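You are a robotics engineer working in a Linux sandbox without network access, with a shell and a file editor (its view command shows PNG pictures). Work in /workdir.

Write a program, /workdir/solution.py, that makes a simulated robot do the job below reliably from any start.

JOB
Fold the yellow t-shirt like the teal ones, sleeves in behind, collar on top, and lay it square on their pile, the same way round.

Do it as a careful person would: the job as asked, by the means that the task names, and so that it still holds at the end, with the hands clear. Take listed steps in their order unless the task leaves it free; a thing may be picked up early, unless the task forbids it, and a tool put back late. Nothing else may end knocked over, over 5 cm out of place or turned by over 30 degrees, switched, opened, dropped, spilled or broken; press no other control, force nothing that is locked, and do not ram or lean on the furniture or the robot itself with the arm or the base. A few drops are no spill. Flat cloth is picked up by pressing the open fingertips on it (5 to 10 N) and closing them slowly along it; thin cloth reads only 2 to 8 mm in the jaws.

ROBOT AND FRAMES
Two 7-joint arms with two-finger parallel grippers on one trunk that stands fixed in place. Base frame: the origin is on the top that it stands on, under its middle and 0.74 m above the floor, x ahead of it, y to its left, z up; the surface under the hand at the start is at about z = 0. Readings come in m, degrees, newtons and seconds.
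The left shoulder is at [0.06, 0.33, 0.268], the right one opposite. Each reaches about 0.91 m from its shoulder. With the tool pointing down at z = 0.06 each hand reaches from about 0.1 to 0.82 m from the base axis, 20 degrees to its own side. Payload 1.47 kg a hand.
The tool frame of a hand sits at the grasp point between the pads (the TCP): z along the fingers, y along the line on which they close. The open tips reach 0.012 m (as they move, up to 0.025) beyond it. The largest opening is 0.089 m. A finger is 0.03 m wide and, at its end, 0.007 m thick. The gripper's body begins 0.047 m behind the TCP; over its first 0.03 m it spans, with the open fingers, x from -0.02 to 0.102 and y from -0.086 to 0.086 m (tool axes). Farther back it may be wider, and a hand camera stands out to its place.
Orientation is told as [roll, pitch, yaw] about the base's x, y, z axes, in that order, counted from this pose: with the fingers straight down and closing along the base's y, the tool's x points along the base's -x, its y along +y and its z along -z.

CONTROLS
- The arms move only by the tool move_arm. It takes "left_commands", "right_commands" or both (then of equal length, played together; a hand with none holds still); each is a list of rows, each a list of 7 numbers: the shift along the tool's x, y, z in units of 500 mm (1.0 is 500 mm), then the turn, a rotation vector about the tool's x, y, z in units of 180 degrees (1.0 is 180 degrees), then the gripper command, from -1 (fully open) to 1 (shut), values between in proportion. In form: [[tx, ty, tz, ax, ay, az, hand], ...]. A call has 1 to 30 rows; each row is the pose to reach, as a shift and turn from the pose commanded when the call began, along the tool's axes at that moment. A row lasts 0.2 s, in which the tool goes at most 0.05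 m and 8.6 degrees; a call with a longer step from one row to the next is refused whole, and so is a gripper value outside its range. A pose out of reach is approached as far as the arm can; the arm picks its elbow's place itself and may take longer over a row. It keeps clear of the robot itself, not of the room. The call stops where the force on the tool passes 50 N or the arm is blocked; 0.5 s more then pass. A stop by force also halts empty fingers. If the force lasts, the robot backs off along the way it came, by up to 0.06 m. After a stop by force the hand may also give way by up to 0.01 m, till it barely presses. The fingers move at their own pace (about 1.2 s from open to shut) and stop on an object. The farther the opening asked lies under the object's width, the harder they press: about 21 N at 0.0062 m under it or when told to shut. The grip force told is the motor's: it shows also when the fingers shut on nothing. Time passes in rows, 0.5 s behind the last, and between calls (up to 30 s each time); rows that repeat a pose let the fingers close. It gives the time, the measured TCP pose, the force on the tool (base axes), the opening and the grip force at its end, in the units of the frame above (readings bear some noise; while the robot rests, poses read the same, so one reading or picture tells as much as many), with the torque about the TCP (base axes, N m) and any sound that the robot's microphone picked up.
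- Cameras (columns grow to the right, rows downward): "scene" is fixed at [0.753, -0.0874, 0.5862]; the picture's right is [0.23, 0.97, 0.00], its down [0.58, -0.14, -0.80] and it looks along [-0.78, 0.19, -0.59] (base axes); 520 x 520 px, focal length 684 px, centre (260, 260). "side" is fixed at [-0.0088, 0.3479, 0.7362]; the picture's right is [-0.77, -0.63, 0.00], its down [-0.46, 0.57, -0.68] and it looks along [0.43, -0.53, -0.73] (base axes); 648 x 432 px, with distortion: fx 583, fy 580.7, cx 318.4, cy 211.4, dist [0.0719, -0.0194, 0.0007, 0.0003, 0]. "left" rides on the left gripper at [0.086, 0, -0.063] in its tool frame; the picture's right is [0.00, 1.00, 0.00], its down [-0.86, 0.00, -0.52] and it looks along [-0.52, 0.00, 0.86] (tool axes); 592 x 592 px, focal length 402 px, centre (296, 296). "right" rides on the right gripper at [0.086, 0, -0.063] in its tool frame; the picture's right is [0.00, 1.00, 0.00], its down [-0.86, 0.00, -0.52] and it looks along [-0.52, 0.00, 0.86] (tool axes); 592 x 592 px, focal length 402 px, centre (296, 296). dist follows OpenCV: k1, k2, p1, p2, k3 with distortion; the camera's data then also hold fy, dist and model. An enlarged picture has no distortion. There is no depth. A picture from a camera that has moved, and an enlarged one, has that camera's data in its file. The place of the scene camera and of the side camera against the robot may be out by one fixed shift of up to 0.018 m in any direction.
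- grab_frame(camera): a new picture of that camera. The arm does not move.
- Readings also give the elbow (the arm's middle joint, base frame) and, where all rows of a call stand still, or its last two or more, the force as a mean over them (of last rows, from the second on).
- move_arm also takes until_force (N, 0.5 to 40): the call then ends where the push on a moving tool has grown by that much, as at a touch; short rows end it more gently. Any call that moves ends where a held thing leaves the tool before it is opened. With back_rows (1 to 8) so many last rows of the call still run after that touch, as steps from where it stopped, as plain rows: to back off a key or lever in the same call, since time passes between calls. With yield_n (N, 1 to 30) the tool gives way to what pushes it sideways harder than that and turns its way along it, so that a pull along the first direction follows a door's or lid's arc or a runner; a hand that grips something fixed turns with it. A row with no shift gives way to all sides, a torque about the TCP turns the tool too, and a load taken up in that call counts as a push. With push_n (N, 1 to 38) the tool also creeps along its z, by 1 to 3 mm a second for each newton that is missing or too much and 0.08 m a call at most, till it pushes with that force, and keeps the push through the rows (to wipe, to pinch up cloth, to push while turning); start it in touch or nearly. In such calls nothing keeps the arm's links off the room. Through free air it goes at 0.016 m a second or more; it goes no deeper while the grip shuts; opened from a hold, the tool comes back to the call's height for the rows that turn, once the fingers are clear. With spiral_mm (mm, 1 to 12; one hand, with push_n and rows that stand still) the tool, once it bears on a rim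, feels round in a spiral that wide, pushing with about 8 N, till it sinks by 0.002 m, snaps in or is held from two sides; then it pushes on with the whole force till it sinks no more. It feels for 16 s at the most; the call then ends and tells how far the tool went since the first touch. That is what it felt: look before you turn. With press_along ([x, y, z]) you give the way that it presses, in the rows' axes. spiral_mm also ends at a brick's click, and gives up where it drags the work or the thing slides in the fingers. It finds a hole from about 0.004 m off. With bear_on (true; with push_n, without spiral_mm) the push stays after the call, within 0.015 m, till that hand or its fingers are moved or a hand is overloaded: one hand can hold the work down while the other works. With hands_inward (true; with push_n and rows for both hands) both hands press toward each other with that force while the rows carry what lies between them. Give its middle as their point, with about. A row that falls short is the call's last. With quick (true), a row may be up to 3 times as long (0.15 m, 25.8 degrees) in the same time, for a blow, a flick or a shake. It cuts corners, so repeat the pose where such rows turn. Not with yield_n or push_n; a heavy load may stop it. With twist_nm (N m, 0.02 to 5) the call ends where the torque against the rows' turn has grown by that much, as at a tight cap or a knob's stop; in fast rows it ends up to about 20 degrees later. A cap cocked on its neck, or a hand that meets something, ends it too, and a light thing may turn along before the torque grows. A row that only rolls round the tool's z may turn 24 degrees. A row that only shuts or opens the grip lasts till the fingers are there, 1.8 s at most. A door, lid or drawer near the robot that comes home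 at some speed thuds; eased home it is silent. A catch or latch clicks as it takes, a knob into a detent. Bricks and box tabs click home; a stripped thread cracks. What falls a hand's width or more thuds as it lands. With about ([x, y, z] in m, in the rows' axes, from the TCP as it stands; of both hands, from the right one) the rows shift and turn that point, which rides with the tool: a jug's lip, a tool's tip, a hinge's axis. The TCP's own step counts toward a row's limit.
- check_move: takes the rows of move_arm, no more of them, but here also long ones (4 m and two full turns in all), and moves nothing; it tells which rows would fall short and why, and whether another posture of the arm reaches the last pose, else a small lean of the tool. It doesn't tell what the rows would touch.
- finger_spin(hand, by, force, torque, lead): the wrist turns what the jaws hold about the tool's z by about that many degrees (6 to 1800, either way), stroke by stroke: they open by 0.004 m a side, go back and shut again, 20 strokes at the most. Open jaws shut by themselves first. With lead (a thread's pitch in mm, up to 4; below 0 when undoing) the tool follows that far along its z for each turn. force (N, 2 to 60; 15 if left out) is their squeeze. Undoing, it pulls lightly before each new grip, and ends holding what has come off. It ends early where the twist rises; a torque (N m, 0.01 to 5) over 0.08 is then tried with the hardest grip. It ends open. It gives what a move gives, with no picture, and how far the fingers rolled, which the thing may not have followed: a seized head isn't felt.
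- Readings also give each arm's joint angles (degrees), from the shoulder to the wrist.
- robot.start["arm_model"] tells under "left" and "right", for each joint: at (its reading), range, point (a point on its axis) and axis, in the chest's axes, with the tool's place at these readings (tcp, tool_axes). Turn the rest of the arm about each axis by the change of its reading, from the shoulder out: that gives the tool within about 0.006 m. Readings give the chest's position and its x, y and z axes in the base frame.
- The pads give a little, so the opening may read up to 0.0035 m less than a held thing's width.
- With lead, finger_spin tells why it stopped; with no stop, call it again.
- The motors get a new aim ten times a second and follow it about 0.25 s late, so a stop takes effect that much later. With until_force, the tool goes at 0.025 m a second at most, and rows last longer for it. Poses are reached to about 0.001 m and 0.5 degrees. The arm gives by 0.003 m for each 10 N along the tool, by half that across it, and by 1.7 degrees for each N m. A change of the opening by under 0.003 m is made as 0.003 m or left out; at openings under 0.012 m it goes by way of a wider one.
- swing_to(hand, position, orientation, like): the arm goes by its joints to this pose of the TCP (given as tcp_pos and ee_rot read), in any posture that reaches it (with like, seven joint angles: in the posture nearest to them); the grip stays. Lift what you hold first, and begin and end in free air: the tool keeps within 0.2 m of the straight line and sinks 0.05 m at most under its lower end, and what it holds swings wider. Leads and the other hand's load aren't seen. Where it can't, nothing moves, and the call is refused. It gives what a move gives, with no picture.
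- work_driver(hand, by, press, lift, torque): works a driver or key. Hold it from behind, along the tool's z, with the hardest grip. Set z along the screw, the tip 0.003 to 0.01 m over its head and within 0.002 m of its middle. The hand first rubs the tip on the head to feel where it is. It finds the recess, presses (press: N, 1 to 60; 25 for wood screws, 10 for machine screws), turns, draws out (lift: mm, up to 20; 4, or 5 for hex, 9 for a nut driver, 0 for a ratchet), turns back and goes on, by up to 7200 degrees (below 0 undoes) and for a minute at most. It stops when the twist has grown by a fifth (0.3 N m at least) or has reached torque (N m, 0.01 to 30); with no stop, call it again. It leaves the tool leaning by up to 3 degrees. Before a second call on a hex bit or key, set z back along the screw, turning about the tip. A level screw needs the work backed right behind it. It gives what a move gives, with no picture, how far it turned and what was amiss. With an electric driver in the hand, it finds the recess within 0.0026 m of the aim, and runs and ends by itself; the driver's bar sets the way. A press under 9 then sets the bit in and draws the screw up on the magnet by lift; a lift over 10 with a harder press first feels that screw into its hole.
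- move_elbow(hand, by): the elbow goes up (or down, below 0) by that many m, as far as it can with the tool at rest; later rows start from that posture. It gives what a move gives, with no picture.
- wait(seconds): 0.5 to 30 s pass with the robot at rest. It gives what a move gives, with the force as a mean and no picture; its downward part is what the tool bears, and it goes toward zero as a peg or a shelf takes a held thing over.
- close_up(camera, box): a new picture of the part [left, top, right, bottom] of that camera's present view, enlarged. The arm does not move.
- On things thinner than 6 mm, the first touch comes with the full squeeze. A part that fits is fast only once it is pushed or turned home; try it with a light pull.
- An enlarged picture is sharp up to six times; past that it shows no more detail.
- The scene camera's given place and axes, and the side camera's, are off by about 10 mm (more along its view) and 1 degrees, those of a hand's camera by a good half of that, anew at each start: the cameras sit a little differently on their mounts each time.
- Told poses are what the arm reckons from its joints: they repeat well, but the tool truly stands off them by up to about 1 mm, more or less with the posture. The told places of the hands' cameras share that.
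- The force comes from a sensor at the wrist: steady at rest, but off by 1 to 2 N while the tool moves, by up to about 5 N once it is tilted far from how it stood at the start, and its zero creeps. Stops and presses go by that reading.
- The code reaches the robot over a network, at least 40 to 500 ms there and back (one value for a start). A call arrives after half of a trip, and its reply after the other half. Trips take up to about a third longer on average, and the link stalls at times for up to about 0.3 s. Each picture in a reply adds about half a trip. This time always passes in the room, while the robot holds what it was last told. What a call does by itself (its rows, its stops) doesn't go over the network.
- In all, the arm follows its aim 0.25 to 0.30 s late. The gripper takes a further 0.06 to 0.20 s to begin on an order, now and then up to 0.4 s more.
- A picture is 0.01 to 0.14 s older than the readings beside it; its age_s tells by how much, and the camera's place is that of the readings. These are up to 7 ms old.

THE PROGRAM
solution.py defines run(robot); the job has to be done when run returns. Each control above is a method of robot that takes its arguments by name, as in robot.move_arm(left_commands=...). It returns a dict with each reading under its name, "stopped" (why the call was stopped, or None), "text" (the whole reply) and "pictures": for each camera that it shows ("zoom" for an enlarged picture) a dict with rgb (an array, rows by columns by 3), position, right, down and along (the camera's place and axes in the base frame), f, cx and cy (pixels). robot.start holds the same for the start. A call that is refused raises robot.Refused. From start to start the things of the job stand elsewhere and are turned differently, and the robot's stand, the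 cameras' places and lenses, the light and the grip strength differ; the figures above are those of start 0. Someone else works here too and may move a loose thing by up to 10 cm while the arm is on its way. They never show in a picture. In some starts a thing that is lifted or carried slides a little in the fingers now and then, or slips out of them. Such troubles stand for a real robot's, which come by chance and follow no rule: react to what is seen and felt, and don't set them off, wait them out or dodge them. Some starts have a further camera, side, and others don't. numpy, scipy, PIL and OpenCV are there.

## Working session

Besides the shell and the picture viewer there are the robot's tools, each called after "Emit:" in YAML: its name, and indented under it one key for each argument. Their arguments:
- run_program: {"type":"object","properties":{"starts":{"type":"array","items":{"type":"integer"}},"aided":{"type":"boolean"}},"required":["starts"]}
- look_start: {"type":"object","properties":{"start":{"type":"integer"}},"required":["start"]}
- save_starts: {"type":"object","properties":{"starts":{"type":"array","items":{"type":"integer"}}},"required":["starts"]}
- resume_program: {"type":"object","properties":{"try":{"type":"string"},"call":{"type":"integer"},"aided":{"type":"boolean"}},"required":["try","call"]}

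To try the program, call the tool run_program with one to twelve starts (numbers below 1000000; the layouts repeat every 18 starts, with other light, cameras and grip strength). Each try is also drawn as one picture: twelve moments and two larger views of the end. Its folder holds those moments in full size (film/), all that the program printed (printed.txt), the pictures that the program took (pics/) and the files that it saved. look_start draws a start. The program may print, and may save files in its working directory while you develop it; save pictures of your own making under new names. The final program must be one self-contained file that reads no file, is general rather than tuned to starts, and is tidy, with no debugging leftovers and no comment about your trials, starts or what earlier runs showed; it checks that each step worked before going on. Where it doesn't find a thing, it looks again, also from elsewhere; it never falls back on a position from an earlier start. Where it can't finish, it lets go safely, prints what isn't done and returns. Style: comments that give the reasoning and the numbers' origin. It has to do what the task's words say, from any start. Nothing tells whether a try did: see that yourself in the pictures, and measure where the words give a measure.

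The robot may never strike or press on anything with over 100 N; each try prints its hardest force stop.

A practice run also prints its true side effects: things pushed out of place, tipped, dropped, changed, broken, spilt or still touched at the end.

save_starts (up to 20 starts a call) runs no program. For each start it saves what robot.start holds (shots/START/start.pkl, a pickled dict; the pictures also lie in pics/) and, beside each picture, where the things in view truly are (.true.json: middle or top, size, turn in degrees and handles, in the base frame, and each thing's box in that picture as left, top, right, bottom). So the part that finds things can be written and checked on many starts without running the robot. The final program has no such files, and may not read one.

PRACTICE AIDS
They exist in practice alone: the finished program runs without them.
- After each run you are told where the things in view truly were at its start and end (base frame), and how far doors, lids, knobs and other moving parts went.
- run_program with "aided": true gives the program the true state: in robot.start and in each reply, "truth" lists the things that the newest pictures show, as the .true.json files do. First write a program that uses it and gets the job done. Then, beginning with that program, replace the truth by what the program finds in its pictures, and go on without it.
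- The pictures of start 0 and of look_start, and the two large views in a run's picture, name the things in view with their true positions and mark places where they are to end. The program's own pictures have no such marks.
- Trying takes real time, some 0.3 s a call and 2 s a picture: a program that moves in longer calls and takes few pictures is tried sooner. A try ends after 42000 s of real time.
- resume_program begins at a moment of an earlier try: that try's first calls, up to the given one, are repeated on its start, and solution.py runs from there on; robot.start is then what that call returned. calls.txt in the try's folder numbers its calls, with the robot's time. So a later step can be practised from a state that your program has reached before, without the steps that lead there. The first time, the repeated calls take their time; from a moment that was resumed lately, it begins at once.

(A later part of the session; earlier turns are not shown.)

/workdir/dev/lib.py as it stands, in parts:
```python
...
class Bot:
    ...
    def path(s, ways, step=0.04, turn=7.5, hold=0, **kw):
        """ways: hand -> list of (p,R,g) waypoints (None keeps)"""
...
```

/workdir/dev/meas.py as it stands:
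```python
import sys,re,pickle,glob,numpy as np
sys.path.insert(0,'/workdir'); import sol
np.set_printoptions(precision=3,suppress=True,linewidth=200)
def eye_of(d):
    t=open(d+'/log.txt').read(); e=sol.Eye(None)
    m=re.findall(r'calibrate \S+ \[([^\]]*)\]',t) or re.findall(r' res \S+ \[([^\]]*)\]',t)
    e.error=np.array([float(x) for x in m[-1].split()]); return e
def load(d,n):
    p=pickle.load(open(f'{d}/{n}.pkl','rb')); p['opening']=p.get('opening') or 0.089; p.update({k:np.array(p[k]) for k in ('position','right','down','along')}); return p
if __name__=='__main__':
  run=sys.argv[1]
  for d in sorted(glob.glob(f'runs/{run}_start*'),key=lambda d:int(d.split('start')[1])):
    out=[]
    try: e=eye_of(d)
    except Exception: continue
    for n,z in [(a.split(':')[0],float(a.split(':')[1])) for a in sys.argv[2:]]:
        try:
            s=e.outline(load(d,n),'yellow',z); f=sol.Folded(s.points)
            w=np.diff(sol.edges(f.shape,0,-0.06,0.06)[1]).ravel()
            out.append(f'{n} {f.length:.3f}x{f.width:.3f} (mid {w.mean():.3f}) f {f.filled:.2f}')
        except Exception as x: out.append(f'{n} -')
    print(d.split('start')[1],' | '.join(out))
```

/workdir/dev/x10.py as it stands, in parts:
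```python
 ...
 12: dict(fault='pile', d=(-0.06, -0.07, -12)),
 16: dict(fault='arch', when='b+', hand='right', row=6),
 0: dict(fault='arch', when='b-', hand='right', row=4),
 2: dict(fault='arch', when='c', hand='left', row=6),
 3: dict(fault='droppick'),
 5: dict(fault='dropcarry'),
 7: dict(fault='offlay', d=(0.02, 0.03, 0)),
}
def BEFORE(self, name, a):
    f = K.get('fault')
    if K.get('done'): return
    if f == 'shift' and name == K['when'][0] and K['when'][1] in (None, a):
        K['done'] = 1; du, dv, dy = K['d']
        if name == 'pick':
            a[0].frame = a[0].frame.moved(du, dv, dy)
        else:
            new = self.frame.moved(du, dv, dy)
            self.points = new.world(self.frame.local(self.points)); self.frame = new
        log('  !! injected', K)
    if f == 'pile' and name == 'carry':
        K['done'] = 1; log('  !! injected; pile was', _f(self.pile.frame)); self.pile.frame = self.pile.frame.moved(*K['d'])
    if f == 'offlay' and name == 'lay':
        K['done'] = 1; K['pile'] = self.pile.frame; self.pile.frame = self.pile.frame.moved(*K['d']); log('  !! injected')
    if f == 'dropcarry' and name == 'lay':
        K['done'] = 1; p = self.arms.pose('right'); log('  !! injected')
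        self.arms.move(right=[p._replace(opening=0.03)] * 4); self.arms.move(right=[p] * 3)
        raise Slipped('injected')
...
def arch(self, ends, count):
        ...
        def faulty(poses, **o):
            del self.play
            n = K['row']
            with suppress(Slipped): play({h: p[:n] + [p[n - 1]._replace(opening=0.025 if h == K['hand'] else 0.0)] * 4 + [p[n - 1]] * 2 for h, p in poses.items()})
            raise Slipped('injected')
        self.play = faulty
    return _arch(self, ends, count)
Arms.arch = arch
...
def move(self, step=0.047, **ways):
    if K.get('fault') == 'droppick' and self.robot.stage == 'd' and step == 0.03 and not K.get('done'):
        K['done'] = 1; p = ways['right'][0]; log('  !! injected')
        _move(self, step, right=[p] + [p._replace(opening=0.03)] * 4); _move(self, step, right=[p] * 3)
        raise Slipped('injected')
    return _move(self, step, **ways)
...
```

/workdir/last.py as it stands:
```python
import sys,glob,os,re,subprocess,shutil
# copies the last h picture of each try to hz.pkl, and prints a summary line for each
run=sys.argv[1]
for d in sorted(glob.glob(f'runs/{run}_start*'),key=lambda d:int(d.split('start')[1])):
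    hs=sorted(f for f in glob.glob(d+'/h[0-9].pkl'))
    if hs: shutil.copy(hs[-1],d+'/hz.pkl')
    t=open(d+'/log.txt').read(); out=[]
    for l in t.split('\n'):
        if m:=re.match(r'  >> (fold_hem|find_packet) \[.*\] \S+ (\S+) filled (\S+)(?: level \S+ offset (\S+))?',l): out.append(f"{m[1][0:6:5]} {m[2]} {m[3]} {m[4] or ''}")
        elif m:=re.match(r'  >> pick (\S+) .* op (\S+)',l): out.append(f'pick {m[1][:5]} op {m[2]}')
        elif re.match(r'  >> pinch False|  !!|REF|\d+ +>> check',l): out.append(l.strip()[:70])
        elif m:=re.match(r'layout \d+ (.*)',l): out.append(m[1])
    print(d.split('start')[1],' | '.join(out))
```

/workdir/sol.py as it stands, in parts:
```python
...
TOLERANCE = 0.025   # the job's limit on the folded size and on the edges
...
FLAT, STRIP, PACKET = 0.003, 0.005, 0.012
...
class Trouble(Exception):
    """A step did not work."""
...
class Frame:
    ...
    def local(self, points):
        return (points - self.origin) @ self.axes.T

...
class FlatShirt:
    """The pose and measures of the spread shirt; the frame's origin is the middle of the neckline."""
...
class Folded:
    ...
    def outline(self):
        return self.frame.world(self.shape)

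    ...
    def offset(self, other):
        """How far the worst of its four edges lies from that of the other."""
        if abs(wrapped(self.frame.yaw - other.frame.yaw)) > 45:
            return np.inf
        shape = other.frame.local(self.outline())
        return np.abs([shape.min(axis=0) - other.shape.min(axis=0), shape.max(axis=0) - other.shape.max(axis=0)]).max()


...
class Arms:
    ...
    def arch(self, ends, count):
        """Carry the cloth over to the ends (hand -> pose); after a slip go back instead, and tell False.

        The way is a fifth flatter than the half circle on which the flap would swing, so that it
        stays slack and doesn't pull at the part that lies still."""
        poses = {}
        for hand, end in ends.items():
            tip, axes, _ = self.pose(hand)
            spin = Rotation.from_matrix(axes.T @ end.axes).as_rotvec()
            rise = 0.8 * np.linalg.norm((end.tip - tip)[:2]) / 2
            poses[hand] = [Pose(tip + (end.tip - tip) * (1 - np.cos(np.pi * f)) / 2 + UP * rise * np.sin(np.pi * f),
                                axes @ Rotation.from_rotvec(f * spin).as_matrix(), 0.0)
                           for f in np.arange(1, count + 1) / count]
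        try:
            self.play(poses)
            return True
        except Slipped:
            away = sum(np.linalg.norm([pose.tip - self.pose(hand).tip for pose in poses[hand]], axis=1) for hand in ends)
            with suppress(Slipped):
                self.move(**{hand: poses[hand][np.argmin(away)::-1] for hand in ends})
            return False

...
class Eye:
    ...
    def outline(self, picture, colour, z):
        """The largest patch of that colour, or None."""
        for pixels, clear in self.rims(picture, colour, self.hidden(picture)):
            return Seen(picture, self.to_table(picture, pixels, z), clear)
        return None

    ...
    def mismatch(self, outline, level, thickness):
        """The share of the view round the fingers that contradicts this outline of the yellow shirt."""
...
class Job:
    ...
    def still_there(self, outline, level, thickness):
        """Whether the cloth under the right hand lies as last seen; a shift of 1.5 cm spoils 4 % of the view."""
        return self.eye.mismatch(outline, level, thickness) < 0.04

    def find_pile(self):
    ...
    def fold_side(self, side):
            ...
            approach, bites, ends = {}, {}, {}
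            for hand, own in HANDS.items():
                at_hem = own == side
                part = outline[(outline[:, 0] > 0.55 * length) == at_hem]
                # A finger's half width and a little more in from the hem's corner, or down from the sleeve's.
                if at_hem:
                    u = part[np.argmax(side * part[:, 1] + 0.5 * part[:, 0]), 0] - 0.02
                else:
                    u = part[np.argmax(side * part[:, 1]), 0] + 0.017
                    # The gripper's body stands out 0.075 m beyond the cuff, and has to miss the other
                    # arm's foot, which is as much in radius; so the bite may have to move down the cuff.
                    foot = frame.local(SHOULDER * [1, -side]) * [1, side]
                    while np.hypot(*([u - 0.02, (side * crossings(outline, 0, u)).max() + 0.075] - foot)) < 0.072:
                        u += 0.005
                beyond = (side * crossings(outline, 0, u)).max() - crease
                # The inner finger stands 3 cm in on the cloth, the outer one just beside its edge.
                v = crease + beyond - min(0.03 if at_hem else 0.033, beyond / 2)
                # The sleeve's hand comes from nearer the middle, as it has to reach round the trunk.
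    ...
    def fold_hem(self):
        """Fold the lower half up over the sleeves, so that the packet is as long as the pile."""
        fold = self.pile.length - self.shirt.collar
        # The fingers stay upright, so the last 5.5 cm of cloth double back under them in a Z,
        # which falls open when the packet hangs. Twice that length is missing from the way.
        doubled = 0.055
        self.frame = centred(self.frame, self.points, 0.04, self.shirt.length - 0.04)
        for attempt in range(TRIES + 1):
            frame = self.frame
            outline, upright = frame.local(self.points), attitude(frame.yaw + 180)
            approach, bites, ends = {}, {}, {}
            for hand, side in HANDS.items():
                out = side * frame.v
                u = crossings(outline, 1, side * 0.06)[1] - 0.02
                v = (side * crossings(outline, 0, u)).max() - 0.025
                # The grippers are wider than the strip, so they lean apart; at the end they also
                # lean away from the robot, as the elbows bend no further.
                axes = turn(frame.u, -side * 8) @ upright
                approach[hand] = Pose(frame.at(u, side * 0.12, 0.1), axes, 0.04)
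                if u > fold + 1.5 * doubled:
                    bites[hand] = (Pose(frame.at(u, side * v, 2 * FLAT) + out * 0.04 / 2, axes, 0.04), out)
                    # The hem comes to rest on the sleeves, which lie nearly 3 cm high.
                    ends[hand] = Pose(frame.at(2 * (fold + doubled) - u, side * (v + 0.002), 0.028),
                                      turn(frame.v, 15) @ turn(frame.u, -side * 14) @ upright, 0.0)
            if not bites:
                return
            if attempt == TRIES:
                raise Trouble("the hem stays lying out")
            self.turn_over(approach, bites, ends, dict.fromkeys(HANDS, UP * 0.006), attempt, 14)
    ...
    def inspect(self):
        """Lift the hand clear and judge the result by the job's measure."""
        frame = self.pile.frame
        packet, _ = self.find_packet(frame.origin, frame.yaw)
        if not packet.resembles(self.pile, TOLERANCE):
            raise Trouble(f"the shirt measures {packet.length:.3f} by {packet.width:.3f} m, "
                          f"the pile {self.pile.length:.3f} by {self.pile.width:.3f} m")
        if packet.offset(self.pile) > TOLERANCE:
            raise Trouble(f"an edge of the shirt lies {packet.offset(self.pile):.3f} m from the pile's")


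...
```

View /workdir/view/b.png

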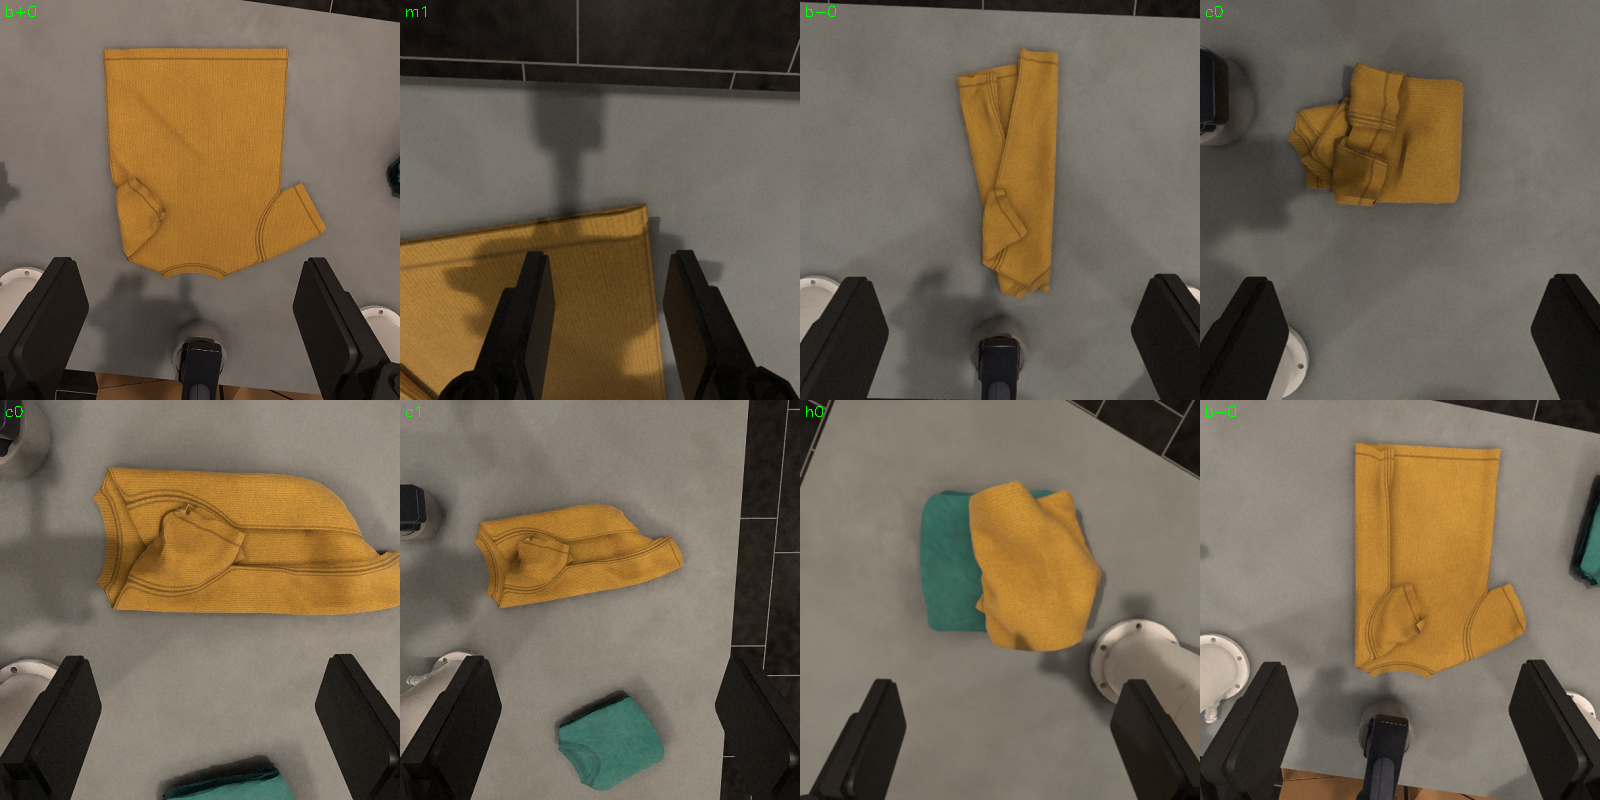

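```bash
cd /workdir; for r in 009 010 011 012; do for d in runs/${r}_start*; do echo -n "$(basename $d): "; grep '>> mismatch' $d/log.txt | awk '{printf "%s ", $3}'; echo; done; done | column -c 200; grep -h "left the tool" -r runs/*/log.txt | cut -c1-260 | head -5; grep -v '^      ' runs/012_start0/log.txt | cut -c1-130 | sed -n '38,75p'
```

```text
35 move_arm t=79.4 {} stopped in row 4 (right hand): the held thing left the tool; the commanded pose is now the measured one
<run_path>.Trouble: an arm was stopped: stopped in row 4 (right hand): the held thing left the tool; the commanded pose is now the measured one
  >> track [ 0.1048 -0.0067] 10.2 box [-0.0128 -0.2357] [0.3813 0.0818]
== fold_side after call 25
26 swing_to t=51.5 {} 
27 swing_to t=54.5 {} 
28 move_arm t=56.3 {} 
== mismatch after call 28
29 PIC m1 {'centre': [0.285, -0.002, 0.004], 'top_z': 0.023, 'own_corners': [[0.468, 0.092, 0.01], [0.508, -0.086, 0.002], [0.221,
  >> mismatch 0.000
30 move_arm t=58.6 {} 
31 move_arm t=61.6 {'push_n': 7} 
  >> pinch True [0.0037, 0.0039]
  !! injected
32 move_arm t=65.2 {} 
33 move_arm t=66.8 {} 
34 move_arm t=69.9 {} 
35 move_arm t=74.7 {} 
36 PIC b-0 {'centre': [0.29, -0.008, 0.005], 'top_z': 0.023, 'own_corners': [[0.475, 0.079, 0.01], [0.506, -0.099, 0.004], [0.223,
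  >> track [ 0.1093 -0.0075] 8.3 box [-0.0115 -0.2195] [0.3815 0.0817]
37 swing_to t=77.6 {} 
38 swing_to t=80.3 {} 
39 move_arm t=82.8 {} 
== mismatch after call 39
40 PIC m2 {'centre': [0.29, -0.008, 0.005], 'top_z': 0.023, 'own_corners': [[0.475, 0.079, 0.01], [0.506, -0.099, 0.004], [0.223, 
  >> mismatch 0.000
41 move_arm t=85.2 {} 
42 move_arm t=88.7 {'push_n': 9} 
  >> pinch True [0.0039, 0.0039]
43 move_arm t=92.7 {} 
44 move_arm t=95.6 {} 
45 move_arm t=99.4 {} 
46 PIC b-1 {'centre': [0.288, 0.015, 0.007], 'top_z': 0.028, 'own_corners': [[0.478, 0.077, 0.01], [0.487, 0.01, 0.013], [0.192, 0
  >> track [ 0.1119 -0.0108] 8.5 box [-0.0123 -0.0894] [0.381  0.0817]
== fold_hem after call 46
47 swing_to t=102.5 {} 
48 swing_to t=105.0 {} 
49 move_arm t=106.4 {} 
== mismatch after call 49
50 PIC m3 {'centre': [0.288, 0.015, 0.007], 'top_z': 0.028, 'own_corners': [[0.478, 0.077, 0.01], [0.487, 0.01, 0.013], [0.192, 0.bash: column: command not found
```

```bash
cd /workdir; for r in 009 010 011 012; do for d in runs/${r}_start*; do echo -n "$(basename $d | sed s/start//): $(grep '>> mismatch' $d/log.txt | awk '{printf "%s ", $3}' | sed 's/0\.000/0/g')| "; done; echo; done
python3 - <<'EOF'
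import sys,glob; sys.path.insert(0,'dev')
from meas import *
from sol import *
for d in sorted(glob.glob('runs/011_start*'))[:12]:
    e=eye_of(d); P=e.outline(load(d,'a3'),'yellow',FLAT).points; S=FlatShirt(P); o=S.frame.local(P)
    print(d[-2:], [o[np.argmax(s*o[:,1])].round(3) for s in (1,-1)], end='; ')
EOF
```

```text
009_1: 0 0 0 0.005 | 009_10: 0 0 0 0.003 | 009_11: 0 0 0 0.007 | 009_12: 0 0 0 0.002 | 009_13: 0 | 009_14: 0 0 0 0.003 0.003 | 009_16: 0 0 0 0.003 | 009_17: 0 0 0 0.001 | 009_2: 0 0 0 0 | 009_4: 0 0 0 0.003 | 009_5: 0 0 0 0 | 009_6: 0 0 0 0.004 | 
010_13: | 010_3: | 
011_36: 0 0 0 0.010 | 011_38: 0 0 0 0.004 | 011_39: 0 0 0 0.003 | 011_41: 0 0 0 0.001 | 011_43: 0 0 0 0.003 | 011_44: 0 0 0 0.004 | 011_45: 0 0 0 0.007 | 011_49: 0 0.001 0.001 0.001 | 011_50: 0 0 0 0.002 | 011_51: 0 0 0 0.003 | 011_53: 0 0 0 0.001 | 011_67: 0 0 0 0.002 | 
012_0: 0 0 0 0 0.004 | 012_1: 0.168 0 0 0 0.005 | 012_10: 0 0 0 0.195 0.002 | 012_11: 0 0 0 0.003 | 012_12: 0 0 0 0 | 012_16: 0 | 012_2: 0 0 0 0 | 012_3: 0 0 0 0.007 0 | 012_4: 0 0.022 0 | 012_5: 0 0 0 0.001 | 012_6: 0 0 0.057 0 0.003 | 012_7: 0 0 0 0.003 0 | 
36 [array([0.088, 0.236]), array([ 0.087, -0.236])]; 38 [array([0.089, 0.236]), array([ 0.087, -0.236])]; 39 [array([0.089, 0.236]), array([ 0.088, -0.236])]; 41 [array([0.089, 0.236]), array([ 0.089, -0.235])]; 43 [array([0.089, 0.236]), array([ 0.088, -0.235])]; 44 [array([0.088, 0.236]), array([ 0.087, -0.236])]; 45 [array([0.088, 0.237]), array([ 0.09 , -0.238])]; 49 [array([0.088, 0.236]), array([ 0.087, -0.236])]; 50 [array([0.089, 0.236]), array([ 0.088, -0.236])]; 51 [array([0.088, 0.236]), array([ 0.088, -0.237])]; 53 [array([0.089, 0.237]), array([ 0.088, -0.236])]; 67 [array([0.088, 0.236]), array([ 0.088, -0.236])]; 
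```

```bash
cd /workdir; python3 - <<'EOF'
s=open('sol.py').read()
def rep(a,b):
    global s
    assert s.count(a)==1,(s.count(a),a); s=s.replace(a,b)
rep('''        """Carry the cloth over to the ends (hand -> pose); after a slip go back instead, and tell False.

        The way is a fifth flatter than the half circle on which the flap would swing, so that it
        stays slack and doesn't pull at the part that lies still."""''',
'''        """Carry the cloth over to the ends (hand -> pose); tells False if it had to be laid back instead.

        The way is a fifth flatter than the half circle on which the flap would swing, so that it
        stays slack and doesn't pull at the part that lies still."""''')
rep('''            with suppress(Slipped):
                self.move(**{hand: poses[hand][np.argmin(away)::-1] for hand in ends})
            return False
''','''            # A lost corner falls back before the top of the arch, and over after it; the other follows it.
            row = np.argmin(away)
            over = 2 * (row + 1) >= count
            with suppress(Slipped):
                self.move(**{hand: poses[hand][row:] if over else poses[hand][row::-1] for hand in ends})
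            return over
''')
rep('''        """Whether the cloth under the right hand lies as last seen; a shift of 1.5 cm spoils 4 % of the view."""
        return self.eye.mismatch(outline, level, thickness) < 0.04
''','''        """Whether the cloth under the right hand lies as last seen.

        A shift of 1.5 cm spoils about 4 % of the view. Thick cloth shows its sides differently from
        close by, so each centimetre of thickness is allowed 0.8 %."""
        return self.eye.mismatch(outline, level, thickness) < 0.8 * thickness
''')
rep('''                    u = part[np.argmax(side * part[:, 1]), 0] + 0.017
''','''                    # With the sleeve already turned in, the shoulder is taken, still well clear of the other hand.
                    u = min(part[np.argmax(side * part[:, 1]), 0], 0.26 * length) + 0.017
''')
rep('''        # The fingers stay upright, so the last 5.5 cm of cloth double back under them in a Z,
        # which falls open when the packet hangs. Twice that length is missing from the way.
        doubled = 0.055
''','')
rep('''                if u > fold + 1.5 * doubled:
''','''                # The fingers stay upright, so the last 5.5 cm of cloth (a third of a short flap) double back under
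                # them in a Z, which falls open when the packet hangs. Twice that length is missing from the way.
                doubled = min(0.055, (u - fold) / 3)
                if u - fold > 0.03:     # a shorter flap is no longer than the fingers are wide
''')
rep('''        if packet.offset(self.pile) > TOLERANCE:
            raise Trouble(f"an edge''','''        # A skew or a pleat of 1.5 cm leaves some 7 % more of the bounding rectangle empty.
        if packet.filled < self.pile.filled - 0.07:
            raise Trouble("the shirt lies less square than the teal ones")
        if packet.offset(self.pile) > TOLERANCE:
            raise Trouble(f"an edge''')
open('sol.py','w').write(s)
t=open('dev/x10.py').read()
t='''VAR = {
 16: dict(fault='arch', when='b+', hand='right', row=6),
 4: dict(fault='shift', when=('fold_side', (-1,)), d=(0.04, 0.07, -10)),
 2: dict(fault='arch', when='c', hand='left', row=6),
 0: dict(fault='arch', when='c', hand='right', row=4),
 1: dict(fault='arch', when='c', hand='right', row=7),
 3: dict(fault='arch', when='c', hand='left', row=10),
 5: dict(fault='arch', when='b+', hand='left', row=6),
 6: dict(fault='arch', when='b-', hand='left', row=5),
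 7: dict(fault='arch', when='b-', hand='right', row=8),
 10: dict(fault='arch', when='b+', hand='right', row=9),
 11: dict(fault='arch', when='b-', hand='left', row=3),
 12: dict(fault='arch', when='b+', hand='left', row=5),
}
'''+t[t.index('def BEFORE'):]
open('dev/x11.py','w').write(t)
EOF
awk 'length>120' sol.py; cat sol.py dev/tail.py dev/x11.py > solution.py; python3 dev/fake.py 2 16 7 2>&1 | tail; grep -h "b-.*track\|>> track" runs/011_start*/log.txt | awk 'NR%3==2' | cut -c1-100
```

```text
            away = sum(np.linalg.norm([pose.tip - self.pose(hand).tip for pose in poses[hand]], axis=1) for hand in ends)
            tip = frame.at(near - 0.01 * (1 - f) + radius * np.sin(angle), 0.0, top + PACKET * f + radius * np.cos(angle))
Done: the shirt is folded and lies square on the pile.
2 ok, t = 140.7 /tmp/tmplwtnftxc
Done: the shirt is folded and lies square on the pile.
16 ok, t = 142.3 /tmp/tmpr358vfyl
Done: the shirt is folded and lies square on the pile.
7 ok, t = 140.5 /tmp/tmp4grdfhny
  >> track [ 0.1064 -0.0065] 10.3 box [-0.0122 -0.086 ] [0.3827 0.0868]
  >> track [ 0.1201 -0.096 ] 10.2 box [-0.0119 -0.0864] [0.3837 0.0839]
  >> track [0.0954 0.027 ] 5.7 box [-0.011  -0.0878] [0.384  0.0854]
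  >> track [0.0991 0.0416] -4.5 box [-0.0115 -0.0866] [0.3839 0.0844]
  >> track [0.1985 0.024 ] 2.6 box [-0.0111 -0.0857] [0.3827 0.0827]
  >> track [0.1674 0.0687] -2.8 box [-0.0126 -0.0883] [0.3831 0.0855]
  >> track [0.1088 0.0034] 4.4 box [-0.0116 -0.0864] [0.3874 0.0892]
  >> track [ 0.0844 -0.0223] 14.6 box [-0.0118 -0.0884] [0.3835 0.0865]
  >> track [0.1011 0.0427] -1.1 box [-0.011  -0.0856] [0.3844 0.0858]
  >> track [0.1214 0.0146] 11.2 box [-0.0117 -0.0894] [0.3836 0.081 ]
  >> track [0.1296 0.132 ] -11.0 box [-0.0116 -0.0879] [0.384  0.0835]
  >> track [ 0.0896 -0.0224] 14.9 box [-0.0115 -0.0839] [0.3818 0.0858]
```

Emit:
run_program:
  starts: [0,1,2,3,4,5,6,7,10,11,12,16]
  aided: true

```text
start 0: the program ran to its end; ended at 172 s after 84 calls; force stops 0; side effects: none; picture: runs/013_start0/film.png
truly, at the start (base frame, m): yellow t-shirt middle [0.278, 0.023, 0.002], its own corners (two of the hem, then the upper outer ends) [[0.452, 0.209, 0.002], [0.507, -0.087, 0.003], [0.221, -0.222, 0.003], [0.137, 0.231, 0.003]], the middle of its top edge [0.101, -0.01, 0.002], 100% lying open; folded teal t-shirt middle [0.425, -0.343, 0.03], turned 94.0 degrees; folded teal t-shirt middle [0.42, -0.35, 0.01], turned 91.0 degrees
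truly, at the end (base frame, m): yellow t-shirt middle [0.439, -0.347, 0.054], its own corners (two of the hem, then the upper outer ends) [[0.369, -0.357, 0.042], [0.514, -0.344, 0.042], [0.414, -0.393, 0.052], [0.407, -0.3, 0.046]], the middle of its top edge [0.322, -0.336, 0.042], 28% lying open; folded teal t-shirt middle [0.425, -0.344, 0.03], turned 94.0 degrees; folded teal t-shirt middle [0.42, -0.35, 0.01], turned 91.0 degrees; shelf pin box middle [0.39, 0.505, 0.009], turned 174.0 degrees
Done: the shirt is folded and lies square on the pile.

start 1: the program ran to its end; ended at 124 s after 60 calls; force stops 0; side effects: none; picture: runs/013_start1/film.png
truly, at the start (base frame, m): yellow t-shirt middle [0.351, 0.04, 0.002], its own corners (two of the hem, then the upper outer ends) [[0.523, 0.227, 0.002], [0.581, -0.068, 0.003], [0.296, -0.205, 0.003], [0.208, 0.246, 0.003]], the middle of its top edge [0.175, 0.005, 0.002], 100% lying open; folded teal t-shirt middle [0.424, -0.419, 0.03], turned 76.0 degrees; folded teal t-shirt middle [0.42, -0.423, 0.01], turned 73.0 degrees
truly, at the end (base frame, m): yellow t-shirt middle [0.439, -0.43, 0.057], its own corners (two of the hem, then the upper outer ends) [[0.352, -0.452, 0.042], [0.507, -0.47, 0.041], [0.393, -0.473, 0.06], [0.415, -0.386, 0.045]], the middle of its top edge [0.321, -0.394, 0.036], 28% lying open; folded teal t-shirt middle [0.424, -0.419, 0.03], turned 76.0 degrees; folded teal t-shirt middle [0.42, -0.423, 0.01], turned 73.0 degrees
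Stopped, as the shirt is not folded like the teal ones. Not done: laying the shirt on the pile, smoothing it, leaving it neat and square.

start 2: the program ran to its end; ended at 119 s after 60 calls; force stops 0; side effects: none; picture: runs/013_start2/film.png
truly, at the start (base frame, m): yellow t-shirt middle [0.293, -0.067, 0.002], its own corners (two of the hem, then the upper outer ends) [[0.467, 0.119, 0.002], [0.522, -0.177, 0.003], [0.236, -0.312, 0.003], [0.152, 0.141, 0.003]], the middle of its top edge [0.116, -0.1, 0.002], 100% lying open; folded teal t-shirt middle [0.362, -0.463, 0.03], turned 120.0 degrees; folded teal t-shirt middle [0.362, -0.47, 0.01], turned 118.0 degrees
truly, at the end (base frame, m): yellow t-shirt middle [0.244, -0.084, 0.015], its own corners (two of the hem, then the upper outer ends) [[0.33, -0.122, 0.018], [0.257, -0.106, 0.04], [0.205, -0.051, 0.027], [0.218, -0.117, 0.014]], the middle of its top edge [0.125, -0.094, 0.002], 29% lying open; shelf pin box middle [0.44, 0.405, 0.009], turned 174.0 degrees; wax tin middle [0.3, 0.47, 0.009], turned 78.0 degrees; brown mailer left inner wall middle [0.445, 0.501, 0.002], turned to 0.0 degrees (shut 90.0, open 0.0); brown mailer left wall top middle [0.445, 0.535, 0.002], turned to 0.0 degrees (shut 90.0, open 0.0); brown mailer left outer wall middle [0.445, 0.57, 0.002], turned to -0.0 degrees (shut 90.0, open 0.0); brown mailer left back ear middle [0.356, 0.579, 0.002], turned to 0.0 degrees (shut 90.0, open 0.0); brown mailer left lid wing middle [0.265, 0.59, 0.002], turned to 0.0 degrees (shut 90.0, open 0.0); brown mailer left front ear middle [0.534, 0.579, 0.002], turned to -0.0 degrees (shut 90.0, open 0.0); folded teal t-shirt middle [0.362, -0.463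, 0.03], turned 120.0 degrees; brown mailer back wall middle [0.354, 0.7, 0.002], turned to -0.0 degrees (shut 90.0, open 0.0); brown mailer middle [0.445, 0.7, 0.002], turned 90.0 degrees; folded teal t-shirt middle [0.362, -0.47, 0.01], turned 118.0 degrees; brown mailer lid middle [0.266, 0.7, 0.002], turned to -0.0 degrees (shut 90.0, open 0.0)
truly, parts that move: brown mailer left inner wall turns from 90 (shut) to 0 (open) degrees: 0 at the start, 0 to 0 on the way, 0 at the end; brown mailer left wall top turns from 90 (shut) to 0 (open) degrees: 0 at the start, 0 to 0 on the way, 0 at the end; brown mailer left outer wall turns from 90 (shut) to 0 (open) degrees: -0 at the start, -0 to -0 on the way, -0 at the end; brown mailer left back ear turns from 90 (shut) to 0 (open) degrees: 0 at the start, 0 to 0 on the way, 0 at the end; brown mailer left lid wing turns from 90 (shut) to 0 (open) degrees: 0 at the start, 0 to 0 on the way, 0 at the end; brown mailer left front ear turns from 90 (shut) to 0 (open) degrees: -0 at the start, -0 to -0 on the way, -0 at the end; brown mailer back wall turns from 90 (shut) to 0 (open) degrees: -0 at the start, -0 to -0 on the way, -0 at the end; brown mailer lid turns from 90 (shut) to 0 (open) degrees: -0 at the start, -0 to -0 on the way, -0 at the end
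Stopped, as the shirt is not folded like the teal ones. Not done: laying the shirt on the pile, smoothing it, leaving it neat and square.

start 3: the program ran to its end; ended at 157 s after 72 calls; force stops 0; side effects: none; picture: runs/013_start3/film.png
truly, at the start (base frame, m): yellow t-shirt middle [0.27, 0.044, 0.002], its own corners (two of the hem, then the upper outer ends) [[0.459, 0.215, 0.002], [0.489, -0.085, 0.003], [0.193, -0.195, 0.003], [0.146, 0.263, 0.003]], the middle of its top edge [0.091, 0.026, 0.002], 100% lying open; folded teal t-shirt middle [0.391, -0.335, 0.03], turned 85.0 degrees; folded teal t-shirt middle [0.386, -0.34, 0.01], turned 83.0 degrees
truly, at the end (base frame, m): yellow t-shirt middle [0.407, -0.339, 0.055], its own corners (two of the hem, then the upper outer ends) [[0.368, -0.32, 0.042], [0.32, -0.295, 0.042], [0.378, -0.391, 0.055], [0.385, -0.283, 0.06]], the middle of its top edge [0.297, -0.329, 0.042], 27% lying open; folded teal t-shirt middle [0.391, -0.335, 0.03], turned 85.0 degrees; folded teal t-shirt middle [0.386, -0.34, 0.01], turned 83.0 degrees
Done: the shirt is folded and lies square on the pile.

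start 4: the program ran to its end; ended at 167 s after 77 calls; force stops 0; side effects: none; picture: runs/013_start4/film.png
truly, at the start (base frame, m): yellow t-shirt middle [0.28, -0.043, 0.002], its own corners (two of the hem, then the upper outer ends) [[0.447, 0.149, 0.002], [0.513, -0.145, 0.003], [0.232, -0.29, 0.003], [0.131, 0.159, 0.003]], the middle of its top edge [0.105, -0.083, 0.002], 100% lying open; folded teal t-shirt middle [0.345, -0.474, 0.03], turned 82.0 degrees; folded teal t-shirt middle [0.34, -0.478, 0.01], turned 79.0 degrees
truly, at the end (base frame, m): yellow t-shirt middle [0.36, -0.481, 0.053], its own corners (two of the hem, then the upper outer ends) [[0.252, -0.521, 0.047], [0.268, -0.428, 0.055], [0.341, -0.527, 0.05], [0.347, -0.45, 0.056]], the middle of its top edge [0.261, -0.468, 0.055], 27% lying open; folded teal t-shirt middle [0.345, -0.474, 0.03], turned 82.0 degrees; folded teal t-shirt middle [0.34, -0.478, 0.01], turned 79.0 degrees
Done: the shirt is folded and lies square on the pile.

start 5: the program ran to its end; ended at 138 s after 69 calls; force stops 0; side effects: none; picture: runs/013_start5/film.png
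truly, at the start (base frame, m): yellow t-shirt middle [0.273, 0.026, 0.002], its own corners (two of the hem, then the upper outer ends) [[0.49, 0.16, 0.002], [0.465, -0.14, 0.003], [0.154, -0.195, 0.003], [0.191, 0.264, 0.003]], the middle of its top edge [0.094, 0.041, 0.002], 100% lying open; folded teal t-shirt middle [0.292, -0.365, 0.03], turned 118.0 degrees; folded teal t-shirt middle [0.291, -0.373, 0.01], turned 115.0 degrees
truly, at the end (base frame, m): yellow t-shirt middle [0.306, -0.357, 0.054], its own corners (two of the hem, then the upper outer ends) [[0.248, -0.431, 0.042], [0.208, -0.368, 0.05], [0.307, -0.397, 0.046], [0.277, -0.334, 0.054]], the middle of its top edge [0.218, -0.399, 0.042], 28% lying open; folded teal t-shirt middle [0.293, -0.365, 0.03], turned 118.0 degrees; folded teal t-shirt middle [0.292, -0.373, 0.01], turned 115.0 degrees
Done: the shirt is folded and lies square on the pile.

start 6: the program ran to its end; ended at 160 s after 81 calls; force stops 0; side effects: none; picture: runs/013_start6/film.png
truly, at the start (base frame, m): yellow t-shirt middle [0.317, 0.004, 0.002], its own corners (two of the hem, then the upper outer ends) [[0.515, 0.163, 0.002], [0.528, -0.138, 0.003], [0.226, -0.231, 0.003], [0.206, 0.229, 0.003]], the middle of its top edge [0.137, -0.004, 0.002], 100% lying open; folded teal t-shirt middle [0.283, -0.432, 0.03], turned 93.0 degrees; folded teal t-shirt middle [0.277, -0.438, 0.01], turned 91.0 degrees
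truly, at the end (base frame, m): yellow t-shirt middle [0.274, -0.425, 0.054], its own corners (two of the hem, then the upper outer ends) [[0.179, -0.461, 0.051], [0.229, -0.39, 0.046], [0.182, -0.346, 0.004], [0.284, -0.427, 0.066]], the middle of its top edge [0.196, -0.427, 0.059], 27% lying open; shelf pin box middle [0.44, 0.455, 0.009], turned 174.0 degrees; folded teal t-shirt middle [0.283, -0.433, 0.03], turned 93.0 degrees; folded teal t-shirt middle [0.277, -0.438, 0.01], turned 90.0 degrees; brown mailer left inner wall middle [0.445, 0.551, 0.002], turned to 0.0 degrees (shut 90.0, open 0.0); brown mailer left wall top middle [0.445, 0.585, 0.002], turned to 0.0 degrees (shut 90.0, open 0.0); brown mailer left outer wall middle [0.445, 0.62, 0.002], turned to -0.0 degrees (shut 90.0, open 0.0); brown mailer left front ear middle [0.534, 0.629, 0.002], turned to -0.0 degrees (shut 90.0, open 0.0)
truly, parts that move: brown mailer left inner wall turns from 90 (shut) to 0 (open) degrees: 0 at the start, 0 to 0 on the way, 0 at the end; brown mailer left wall top turns from 90 (shut) to 0 (open) degrees: 0 at the start, 0 to 0 on the way, 0 at the end; brown mailer left outer wall turns from 90 (shut) to 0 (open) degrees: -0 at the start, -0 to -0 on the way, -0 at the end; brown mailer left front ear turns from 90 (shut) to 0 (open) degrees: -0 at the start, -0 to -0 on the way, -0 at the end
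Stopped, as the shirt lies less square than the teal ones. Not done: leaving it neat and square.

start 7: the program ran to its end; ended at 147 s after 72 calls; force stops 0; side effects: none; picture: runs/013_start7/film.png
truly, at the start (base frame, m): yellow t-shirt middle [0.373, 0.031, 0.002], its own corners (two of the hem, then the upper outer ends) [[0.571, 0.191, 0.002], [0.585, -0.11, 0.003], [0.283, -0.204, 0.003], [0.261, 0.256, 0.003]], the middle of its top edge [0.193, 0.022, 0.002], 100% lying open; folded teal t-shirt middle [0.376, -0.371, 0.03], turned 109.0 degrees; folded teal t-shirt middle [0.373, -0.382, 0.01], turned 107.0 degrees
truly, at the end (base frame, m): yellow t-shirt middle [0.384, -0.366, 0.054], its own corners (two of the hem, then the upper outer ends) [[0.288, -0.427, 0.05], [0.301, -0.366, 0.045], [0.384, -0.406, 0.053], [0.359, -0.339, 0.056]], the middle of its top edge [0.293, -0.397, 0.069], 26% lying open; folded teal t-shirt middle [0.376, -0.371, 0.03], turned 109.0 degrees; folded teal t-shirt middle [0.373, -0.382, 0.01], turned 106.0 degrees
Done: the shirt is folded and lies square on the pile.

start 10: the program ran to its end; ended at 131 s after 69 calls; force stops 0; side effects: none; picture: runs/013_start10/film.png
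truly, at the start (base frame, m): yellow t-shirt middle [0.288, -0.018, 0.002], its own corners (two of the hem, then the upper outer ends) [[0.444, 0.183, 0.002], [0.527, -0.107, 0.002], [0.254, -0.267, 0.003], [0.128, 0.175, 0.003]], the middle of its top edge [0.115, -0.068, 0.002], 100% lying open; folded teal t-shirt middle [0.269, -0.433, 0.03], turned 59.0 degrees; folded teal t-shirt middle [0.268, -0.438, 0.01], turned 57.0 degrees
truly, at the end (base frame, m): yellow t-shirt middle [0.278, -0.439, 0.053], its own corners (two of the hem, then the upper outer ends) [[0.163, -0.427, 0.059], [0.218, -0.341, 0.054], [0.245, -0.465, 0.048], [0.295, -0.395, 0.054]], the middle of its top edge [0.195, -0.383, 0.047], 27% lying open; shelf pin box middle [0.39, 0.455, 0.009], turned 174.0 degrees; folded teal t-shirt middle [0.269, -0.433, 0.03], turned 59.0 degrees; folded teal t-shirt middle [0.268, -0.438, 0.01], turned 57.0 degrees; brown mailer left inner wall middle [0.395, 0.551, 0.002], turned to 0.0 degrees (shut 90.0, open 0.0); wax tin middle [0.25, 0.52, 0.009], turned 78.0 degrees; brown mailer left wall top middle [0.395, 0.585, 0.002], turned to 0.0 degrees (shut 90.0, open 0.0); brown mailer left outer wall middle [0.395, 0.62, 0.002], turned to -0.0 degrees (shut 90.0, open 0.0); brown mailer left back ear middle [0.306, 0.629, 0.002], turned to 0.0 degrees (shut 90.0, open 0.0); brown mailer left front ear middle [0.484, 0.629, 0.002], turned to -0.0 degrees (shut 90.0, open 0.0); brown mailer left lid wing middle [0.215, 0.64, 0.002], turned to 0.0 degrees (shut 90.0, open 0.0)
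truly, parts that move: brown mailer left inner wall turns from 90 (shut) to 0 (open) degrees: 0 at the start, 0 to 0 on the way, 0 at the end; brown mailer left wall top turns from 90 (shut) to 0 (open) degrees: 0 at the start, 0 to 0 on the way, 0 at the end; brown mailer left outer wall turns from 90 (shut) to 0 (open) degrees: -0 at the start, -0 to -0 on the way, -0 at the end; brown mailer left back ear turns from 90 (shut) to 0 (open) degrees: 0 at the start, 0 to 0 on the way, 0 at the end; brown mailer left front ear turns from 90 (shut) to 0 (open) degrees: -0 at the start, -0 to -0 on the way, -0 at the end; brown mailer left lid wing turns from 90 (shut) to 0 (open) degrees: 0 at the start, 0 to 0 on the way, 0 at the end
Done: the shirt is folded and lies square on the pile.

start 11: the program ran to its end; ended at 164 s after 82 calls; force stops 0; side effects: none; picture: runs/013_start11/film.png
truly, at the start (base frame, m): yellow t-shirt middle [0.284, 0.055, 0.002], its own corners (two of the hem, then the upper outer ends) [[0.465, 0.234, 0.002], [0.509, -0.063, 0.003], [0.218, -0.187, 0.003], [0.15, 0.268, 0.003]], the middle of its top edge [0.106, 0.029, 0.002], 100% lying open; folded teal t-shirt middle [0.333, -0.353, 0.03], turned 107.0 degrees; folded teal t-shirt middle [0.33, -0.363, 0.01], turned 104.0 degrees
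truly, at the end (base frame, m): yellow t-shirt middle [0.343, -0.353, 0.055], its own corners (two of the hem, then the upper outer ends) [[0.271, -0.406, 0.06], [0.261, -0.338, 0.047], [0.336, -0.386, 0.049], [0.311, -0.317, 0.057]], the middle of its top edge [0.249, -0.379, 0.046], 27% lying open; folded teal t-shirt middle [0.333, -0.353, 0.03], turned 107.0 degrees
Done: the shirt is folded and lies square on the pile.

start 12: the program ran to its end; ended at 167 s after 82 calls; force stops 0; side effects: none; picture: runs/013_start12/film.png
truly, at the start (base frame, m): yellow t-shirt middle [0.255, 0.052, 0.002], its own corners (two of the hem, then the upper outer ends) [[0.492, 0.146, 0.002], [0.416, -0.145, 0.003], [0.099, -0.145, 0.003], [0.216, 0.3, 0.003]], the middle of its top edge [0.081, 0.098, 0.002], 100% lying open; folded teal t-shirt middle [0.375, -0.368, 0.03], turned 86.0 degrees; folded teal t-shirt middle [0.37, -0.372, 0.01], turned 84.0 degrees
truly, at the end (base frame, m): yellow t-shirt middle [0.386, -0.366, 0.054], its own corners (two of the hem, then the upper outer ends) [[0.286, -0.407, 0.042], [0.304, -0.342, 0.049], [0.377, -0.384, 0.045], [0.373, -0.333, 0.052]], the middle of its top edge [0.284, -0.352, 0.053], 27% lying open; folded teal t-shirt middle [0.376, -0.368, 0.03], turned 86.0 degrees; folded teal t-shirt middle [0.37, -0.372, 0.01], turned 84.0 degrees; brown mailer left inner wall middle [0.395, 0.601, 0.002], turned to 0.0 degrees (shut 90.0, open 0.0); brown mailer left wall top middle [0.395, 0.635, 0.002], turned to 0.0 degrees (shut 90.0, open 0.0); brown mailer left outer wall middle [0.395, 0.67, 0.002], turned to -0.0 degrees (shut 90.0, open 0.0); brown mailer left back ear middle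 [0.306, 0.679, 0.002], turned to 0.0 degrees (shut 90.0, open 0.0); brown mailer left front ear middle [0.484, 0.679, 0.002], turned to -0.0 degrees (shut 90.0, open 0.0)
truly, parts that move: brown mailer left inner wall turns from 90 (shut) to 0 (open) degrees: 0 at the start, 0 to 0 on the way, 0 at the end; brown mailer left wall top turns from 90 (shut) to 0 (open) degrees: 0 at the start, 0 to 0 on the way, 0 at the end; brown mailer left outer wall turns from 90 (shut) to 0 (open) degrees: -0 at the start, -0 to -0 on the way, -0 at the end; brown mailer left back ear turns from 90 (shut) to 0 (open) degrees: 0 at the start, 0 to 0 on the way, 0 at the end; brown mailer left front ear turns from 90 (shut) to 0 (open) degrees: -0 at the start, -0 to -0 on the way, -0 at the end
Done: the shirt is folded and lies square on the pile.

start 16: the program ran to its end; ended at 162 s after 82 calls; force stops 0; side effects: none; picture: runs/013_start16/film.png
truly, at the start (base frame, m): yellow t-shirt middle [0.322, 0.045, 0.002], its own corners (two of the hem, then the upper outer ends) [[0.508, 0.219, 0.002], [0.544, -0.08, 0.002], [0.249, -0.195, 0.003], [0.195, 0.262, 0.003]], the middle of its top edge [0.143, 0.024, 0.002], 100% lying open; folded teal t-shirt middle [0.403, -0.391, 0.03], turned 59.0 degrees; folded teal t-shirt middle [0.401, -0.396, 0.01], turned 56.0 degrees; shelf pin box middle [0.44, 0.505, 0.009], turned 174.0 degrees
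truly, at the end (base frame, m): yellow t-shirt middle [0.409, -0.398, 0.054], its own corners (two of the hem, then the upper outer ends) [[0.324, -0.4, 0.043], [0.353, -0.308, 0.044], [0.379, -0.412, 0.049], [0.407, -0.404, 0.065]], the middle of its top edge [0.333, -0.323, 0.063], 29% lying open; folded teal t-shirt middle [0.402, -0.396, 0.01], turned 56.0 degrees; shelf pin box middle [0.44, 0.505, 0.009], turned 174.0 degrees; wax tin middle [0.3, 0.57, 0.009], turned 78.0 degrees; brown mailer left inner wall middle [0.445, 0.601, 0.002], turned to 0.0 degrees (shut 90.0, open 0.0); brown mailer left wall top middle [0.445, 0.635, 0.002], turned to 0.0 degrees (shut 90.0, open 0.0); brown mailer left outer wall middle [0.445, 0.67, 0.002], turned to -0.0 degrees (shut 90.0, open 0.0); brown mailer left back ear middle [0.356, 0.679, 0.002], turned to 0.0 degrees (shut 90.0, open 0.0); brown mailer left lid wing middle [0.265, 0.69, 0.002], turned to 0.0 degrees (shut 90.0, open 0.0); brown mailer left front ear middle [0.534, 0.679, 0.002], turned to -0.0 degrees (shut 90.0, open 0.0)
truly, parts that move: brown mailer left inner wall turns from 90 (shut) to 0 (open) degrees: 0 at the start, 0 to 0 on the way, 0 at the end; brown mailer left wall top turns from 90 (shut) to 0 (open) degrees: 0 at the start, 0 to 0 on the way, 0 at the end; brown mailer left outer wall turns from 90 (shut) to 0 (open) degrees: -0 at the start, -0 to -0 on the way, -0 at the end; brown mailer left back ear turns from 90 (shut) to 0 (open) degrees: 0 at the start, 0 to 0 on the way, 0 at the end; brown mailer left lid wing turns from 90 (shut) to 0 (open) degrees: 0 at the start, 0 to 0 on the way, 0 at the end; brown mailer left front ear turns from 90 (shut) to 0 (open) degrees: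 -0 at the start, -0 to -0 on the way, -0 at the end
Done: the shirt is folded and lies square on the pile.
```

```bash
cd /workdir; python3 last.py 013 | cut -c1-230; COLS=6 RES=0.001 python3 stages.py 013 hz
```

```text
0 {'fault': 'arch', 'when': 'c', 'hand': 'right', 'row': 4} | !! injected | fh 0.205x0.194 0.80  | pick 0.149 op 0.0099 | fp 0.213x0.176 0.81 0.0158 | fp 0.211x0.175 0.84 0.0159
1 {'fault': 'arch', 'when': 'c', 'hand': 'right', 'row': 7} | !! injected | fh 0.222x0.178 0.81  | pick 0.157 op 0.0099 | fp 0.234x0.170 0.80 0.0247
2 {'fault': 'arch', 'when': 'c', 'hand': 'left', 'row': 6} | !! injected | fh 0.240x0.168 0.80 
3 {'fault': 'arch', 'when': 'c', 'hand': 'left', 'row': 10} | !! injected | fh 0.202x0.181 0.86  | pick 0.149 op 0.0092 | fp 0.200x0.168 0.89 0.0090 | fp 0.203x0.170 0.88 0.0099
4 {'fault': 'shift', 'when': ('fold_side', (-1,)), 'd': (0.04, 0.07, -10)} | !! injected {'fault': 'shift', 'when': ('fold_side', (-1,)), 'd': (0.0 | fh 0.192x0.178 0.89  | pick 0.140 op 0.0087 | fp 0.200x0.169 0.89 0.0056 | fp 0.
5 {'fault': 'arch', 'when': 'b+', 'hand': 'left', 'row': 6} | !! injected | fh 0.200x0.184 0.88  | pick 0.148 op 0.0088 | fp 0.199x0.177 0.87 0.0065 | fp 0.201x0.176 0.89 0.0094
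6 {'fault': 'arch', 'when': 'b-', 'hand': 'left', 'row': 5} | !! injected | fh 0.192x0.188 0.88  | pick 0.140 op 0.0071 | fp 0.212x0.170 0.81 0.0151 | fp 0.213x0.173 0.79 0.0145 | !! inspect Trouble('the shirt lies less square tha
7 {'fault': 'arch', 'when': 'b-', 'hand': 'right', 'row': 8} | !! injected | fh 0.187x0.183 0.88  | pick 0.135 op 0.0084 | fp 0.197x0.170 0.85 0.0087 | fp 0.198x0.169 0.87 0.0073
10 {'fault': 'arch', 'when': 'b+', 'hand': 'right', 'row': 9} | !! injected | fh 0.190x0.178 0.89  | pick 0.139 op 0.0092 | fp 0.200x0.170 0.89 0.0107 | fp 0.201x0.168 0.91 0.0080
11 {'fault': 'arch', 'when': 'b-', 'hand': 'left', 'row': 3} | !! injected | fh 0.205x0.188 0.82  | pick 0.148 op 0.0092 | fp 0.195x0.172 0.88 0.0069 | fp 0.201x0.169 0.89 0.0067
12 {'fault': 'arch', 'when': 'b+', 'hand': 'left', 'row': 5} | !! injected | fh 0.194x0.186 0.88  | pick 0.143 op 0.0089 | fp 0.200x0.175 0.87 0.0069 | fp 0.201x0.175 0.89 0.0051
16 {'fault': 'arch', 'when': 'b+', 'hand': 'right', 'row': 6} | !! injected | fh 0.198x0.195 0.88  | pick 0.146 op 0.0076 | fp 0.201x0.194 0.82 0.0145 | fp 0.203x0.191 0.87 0.0122
```

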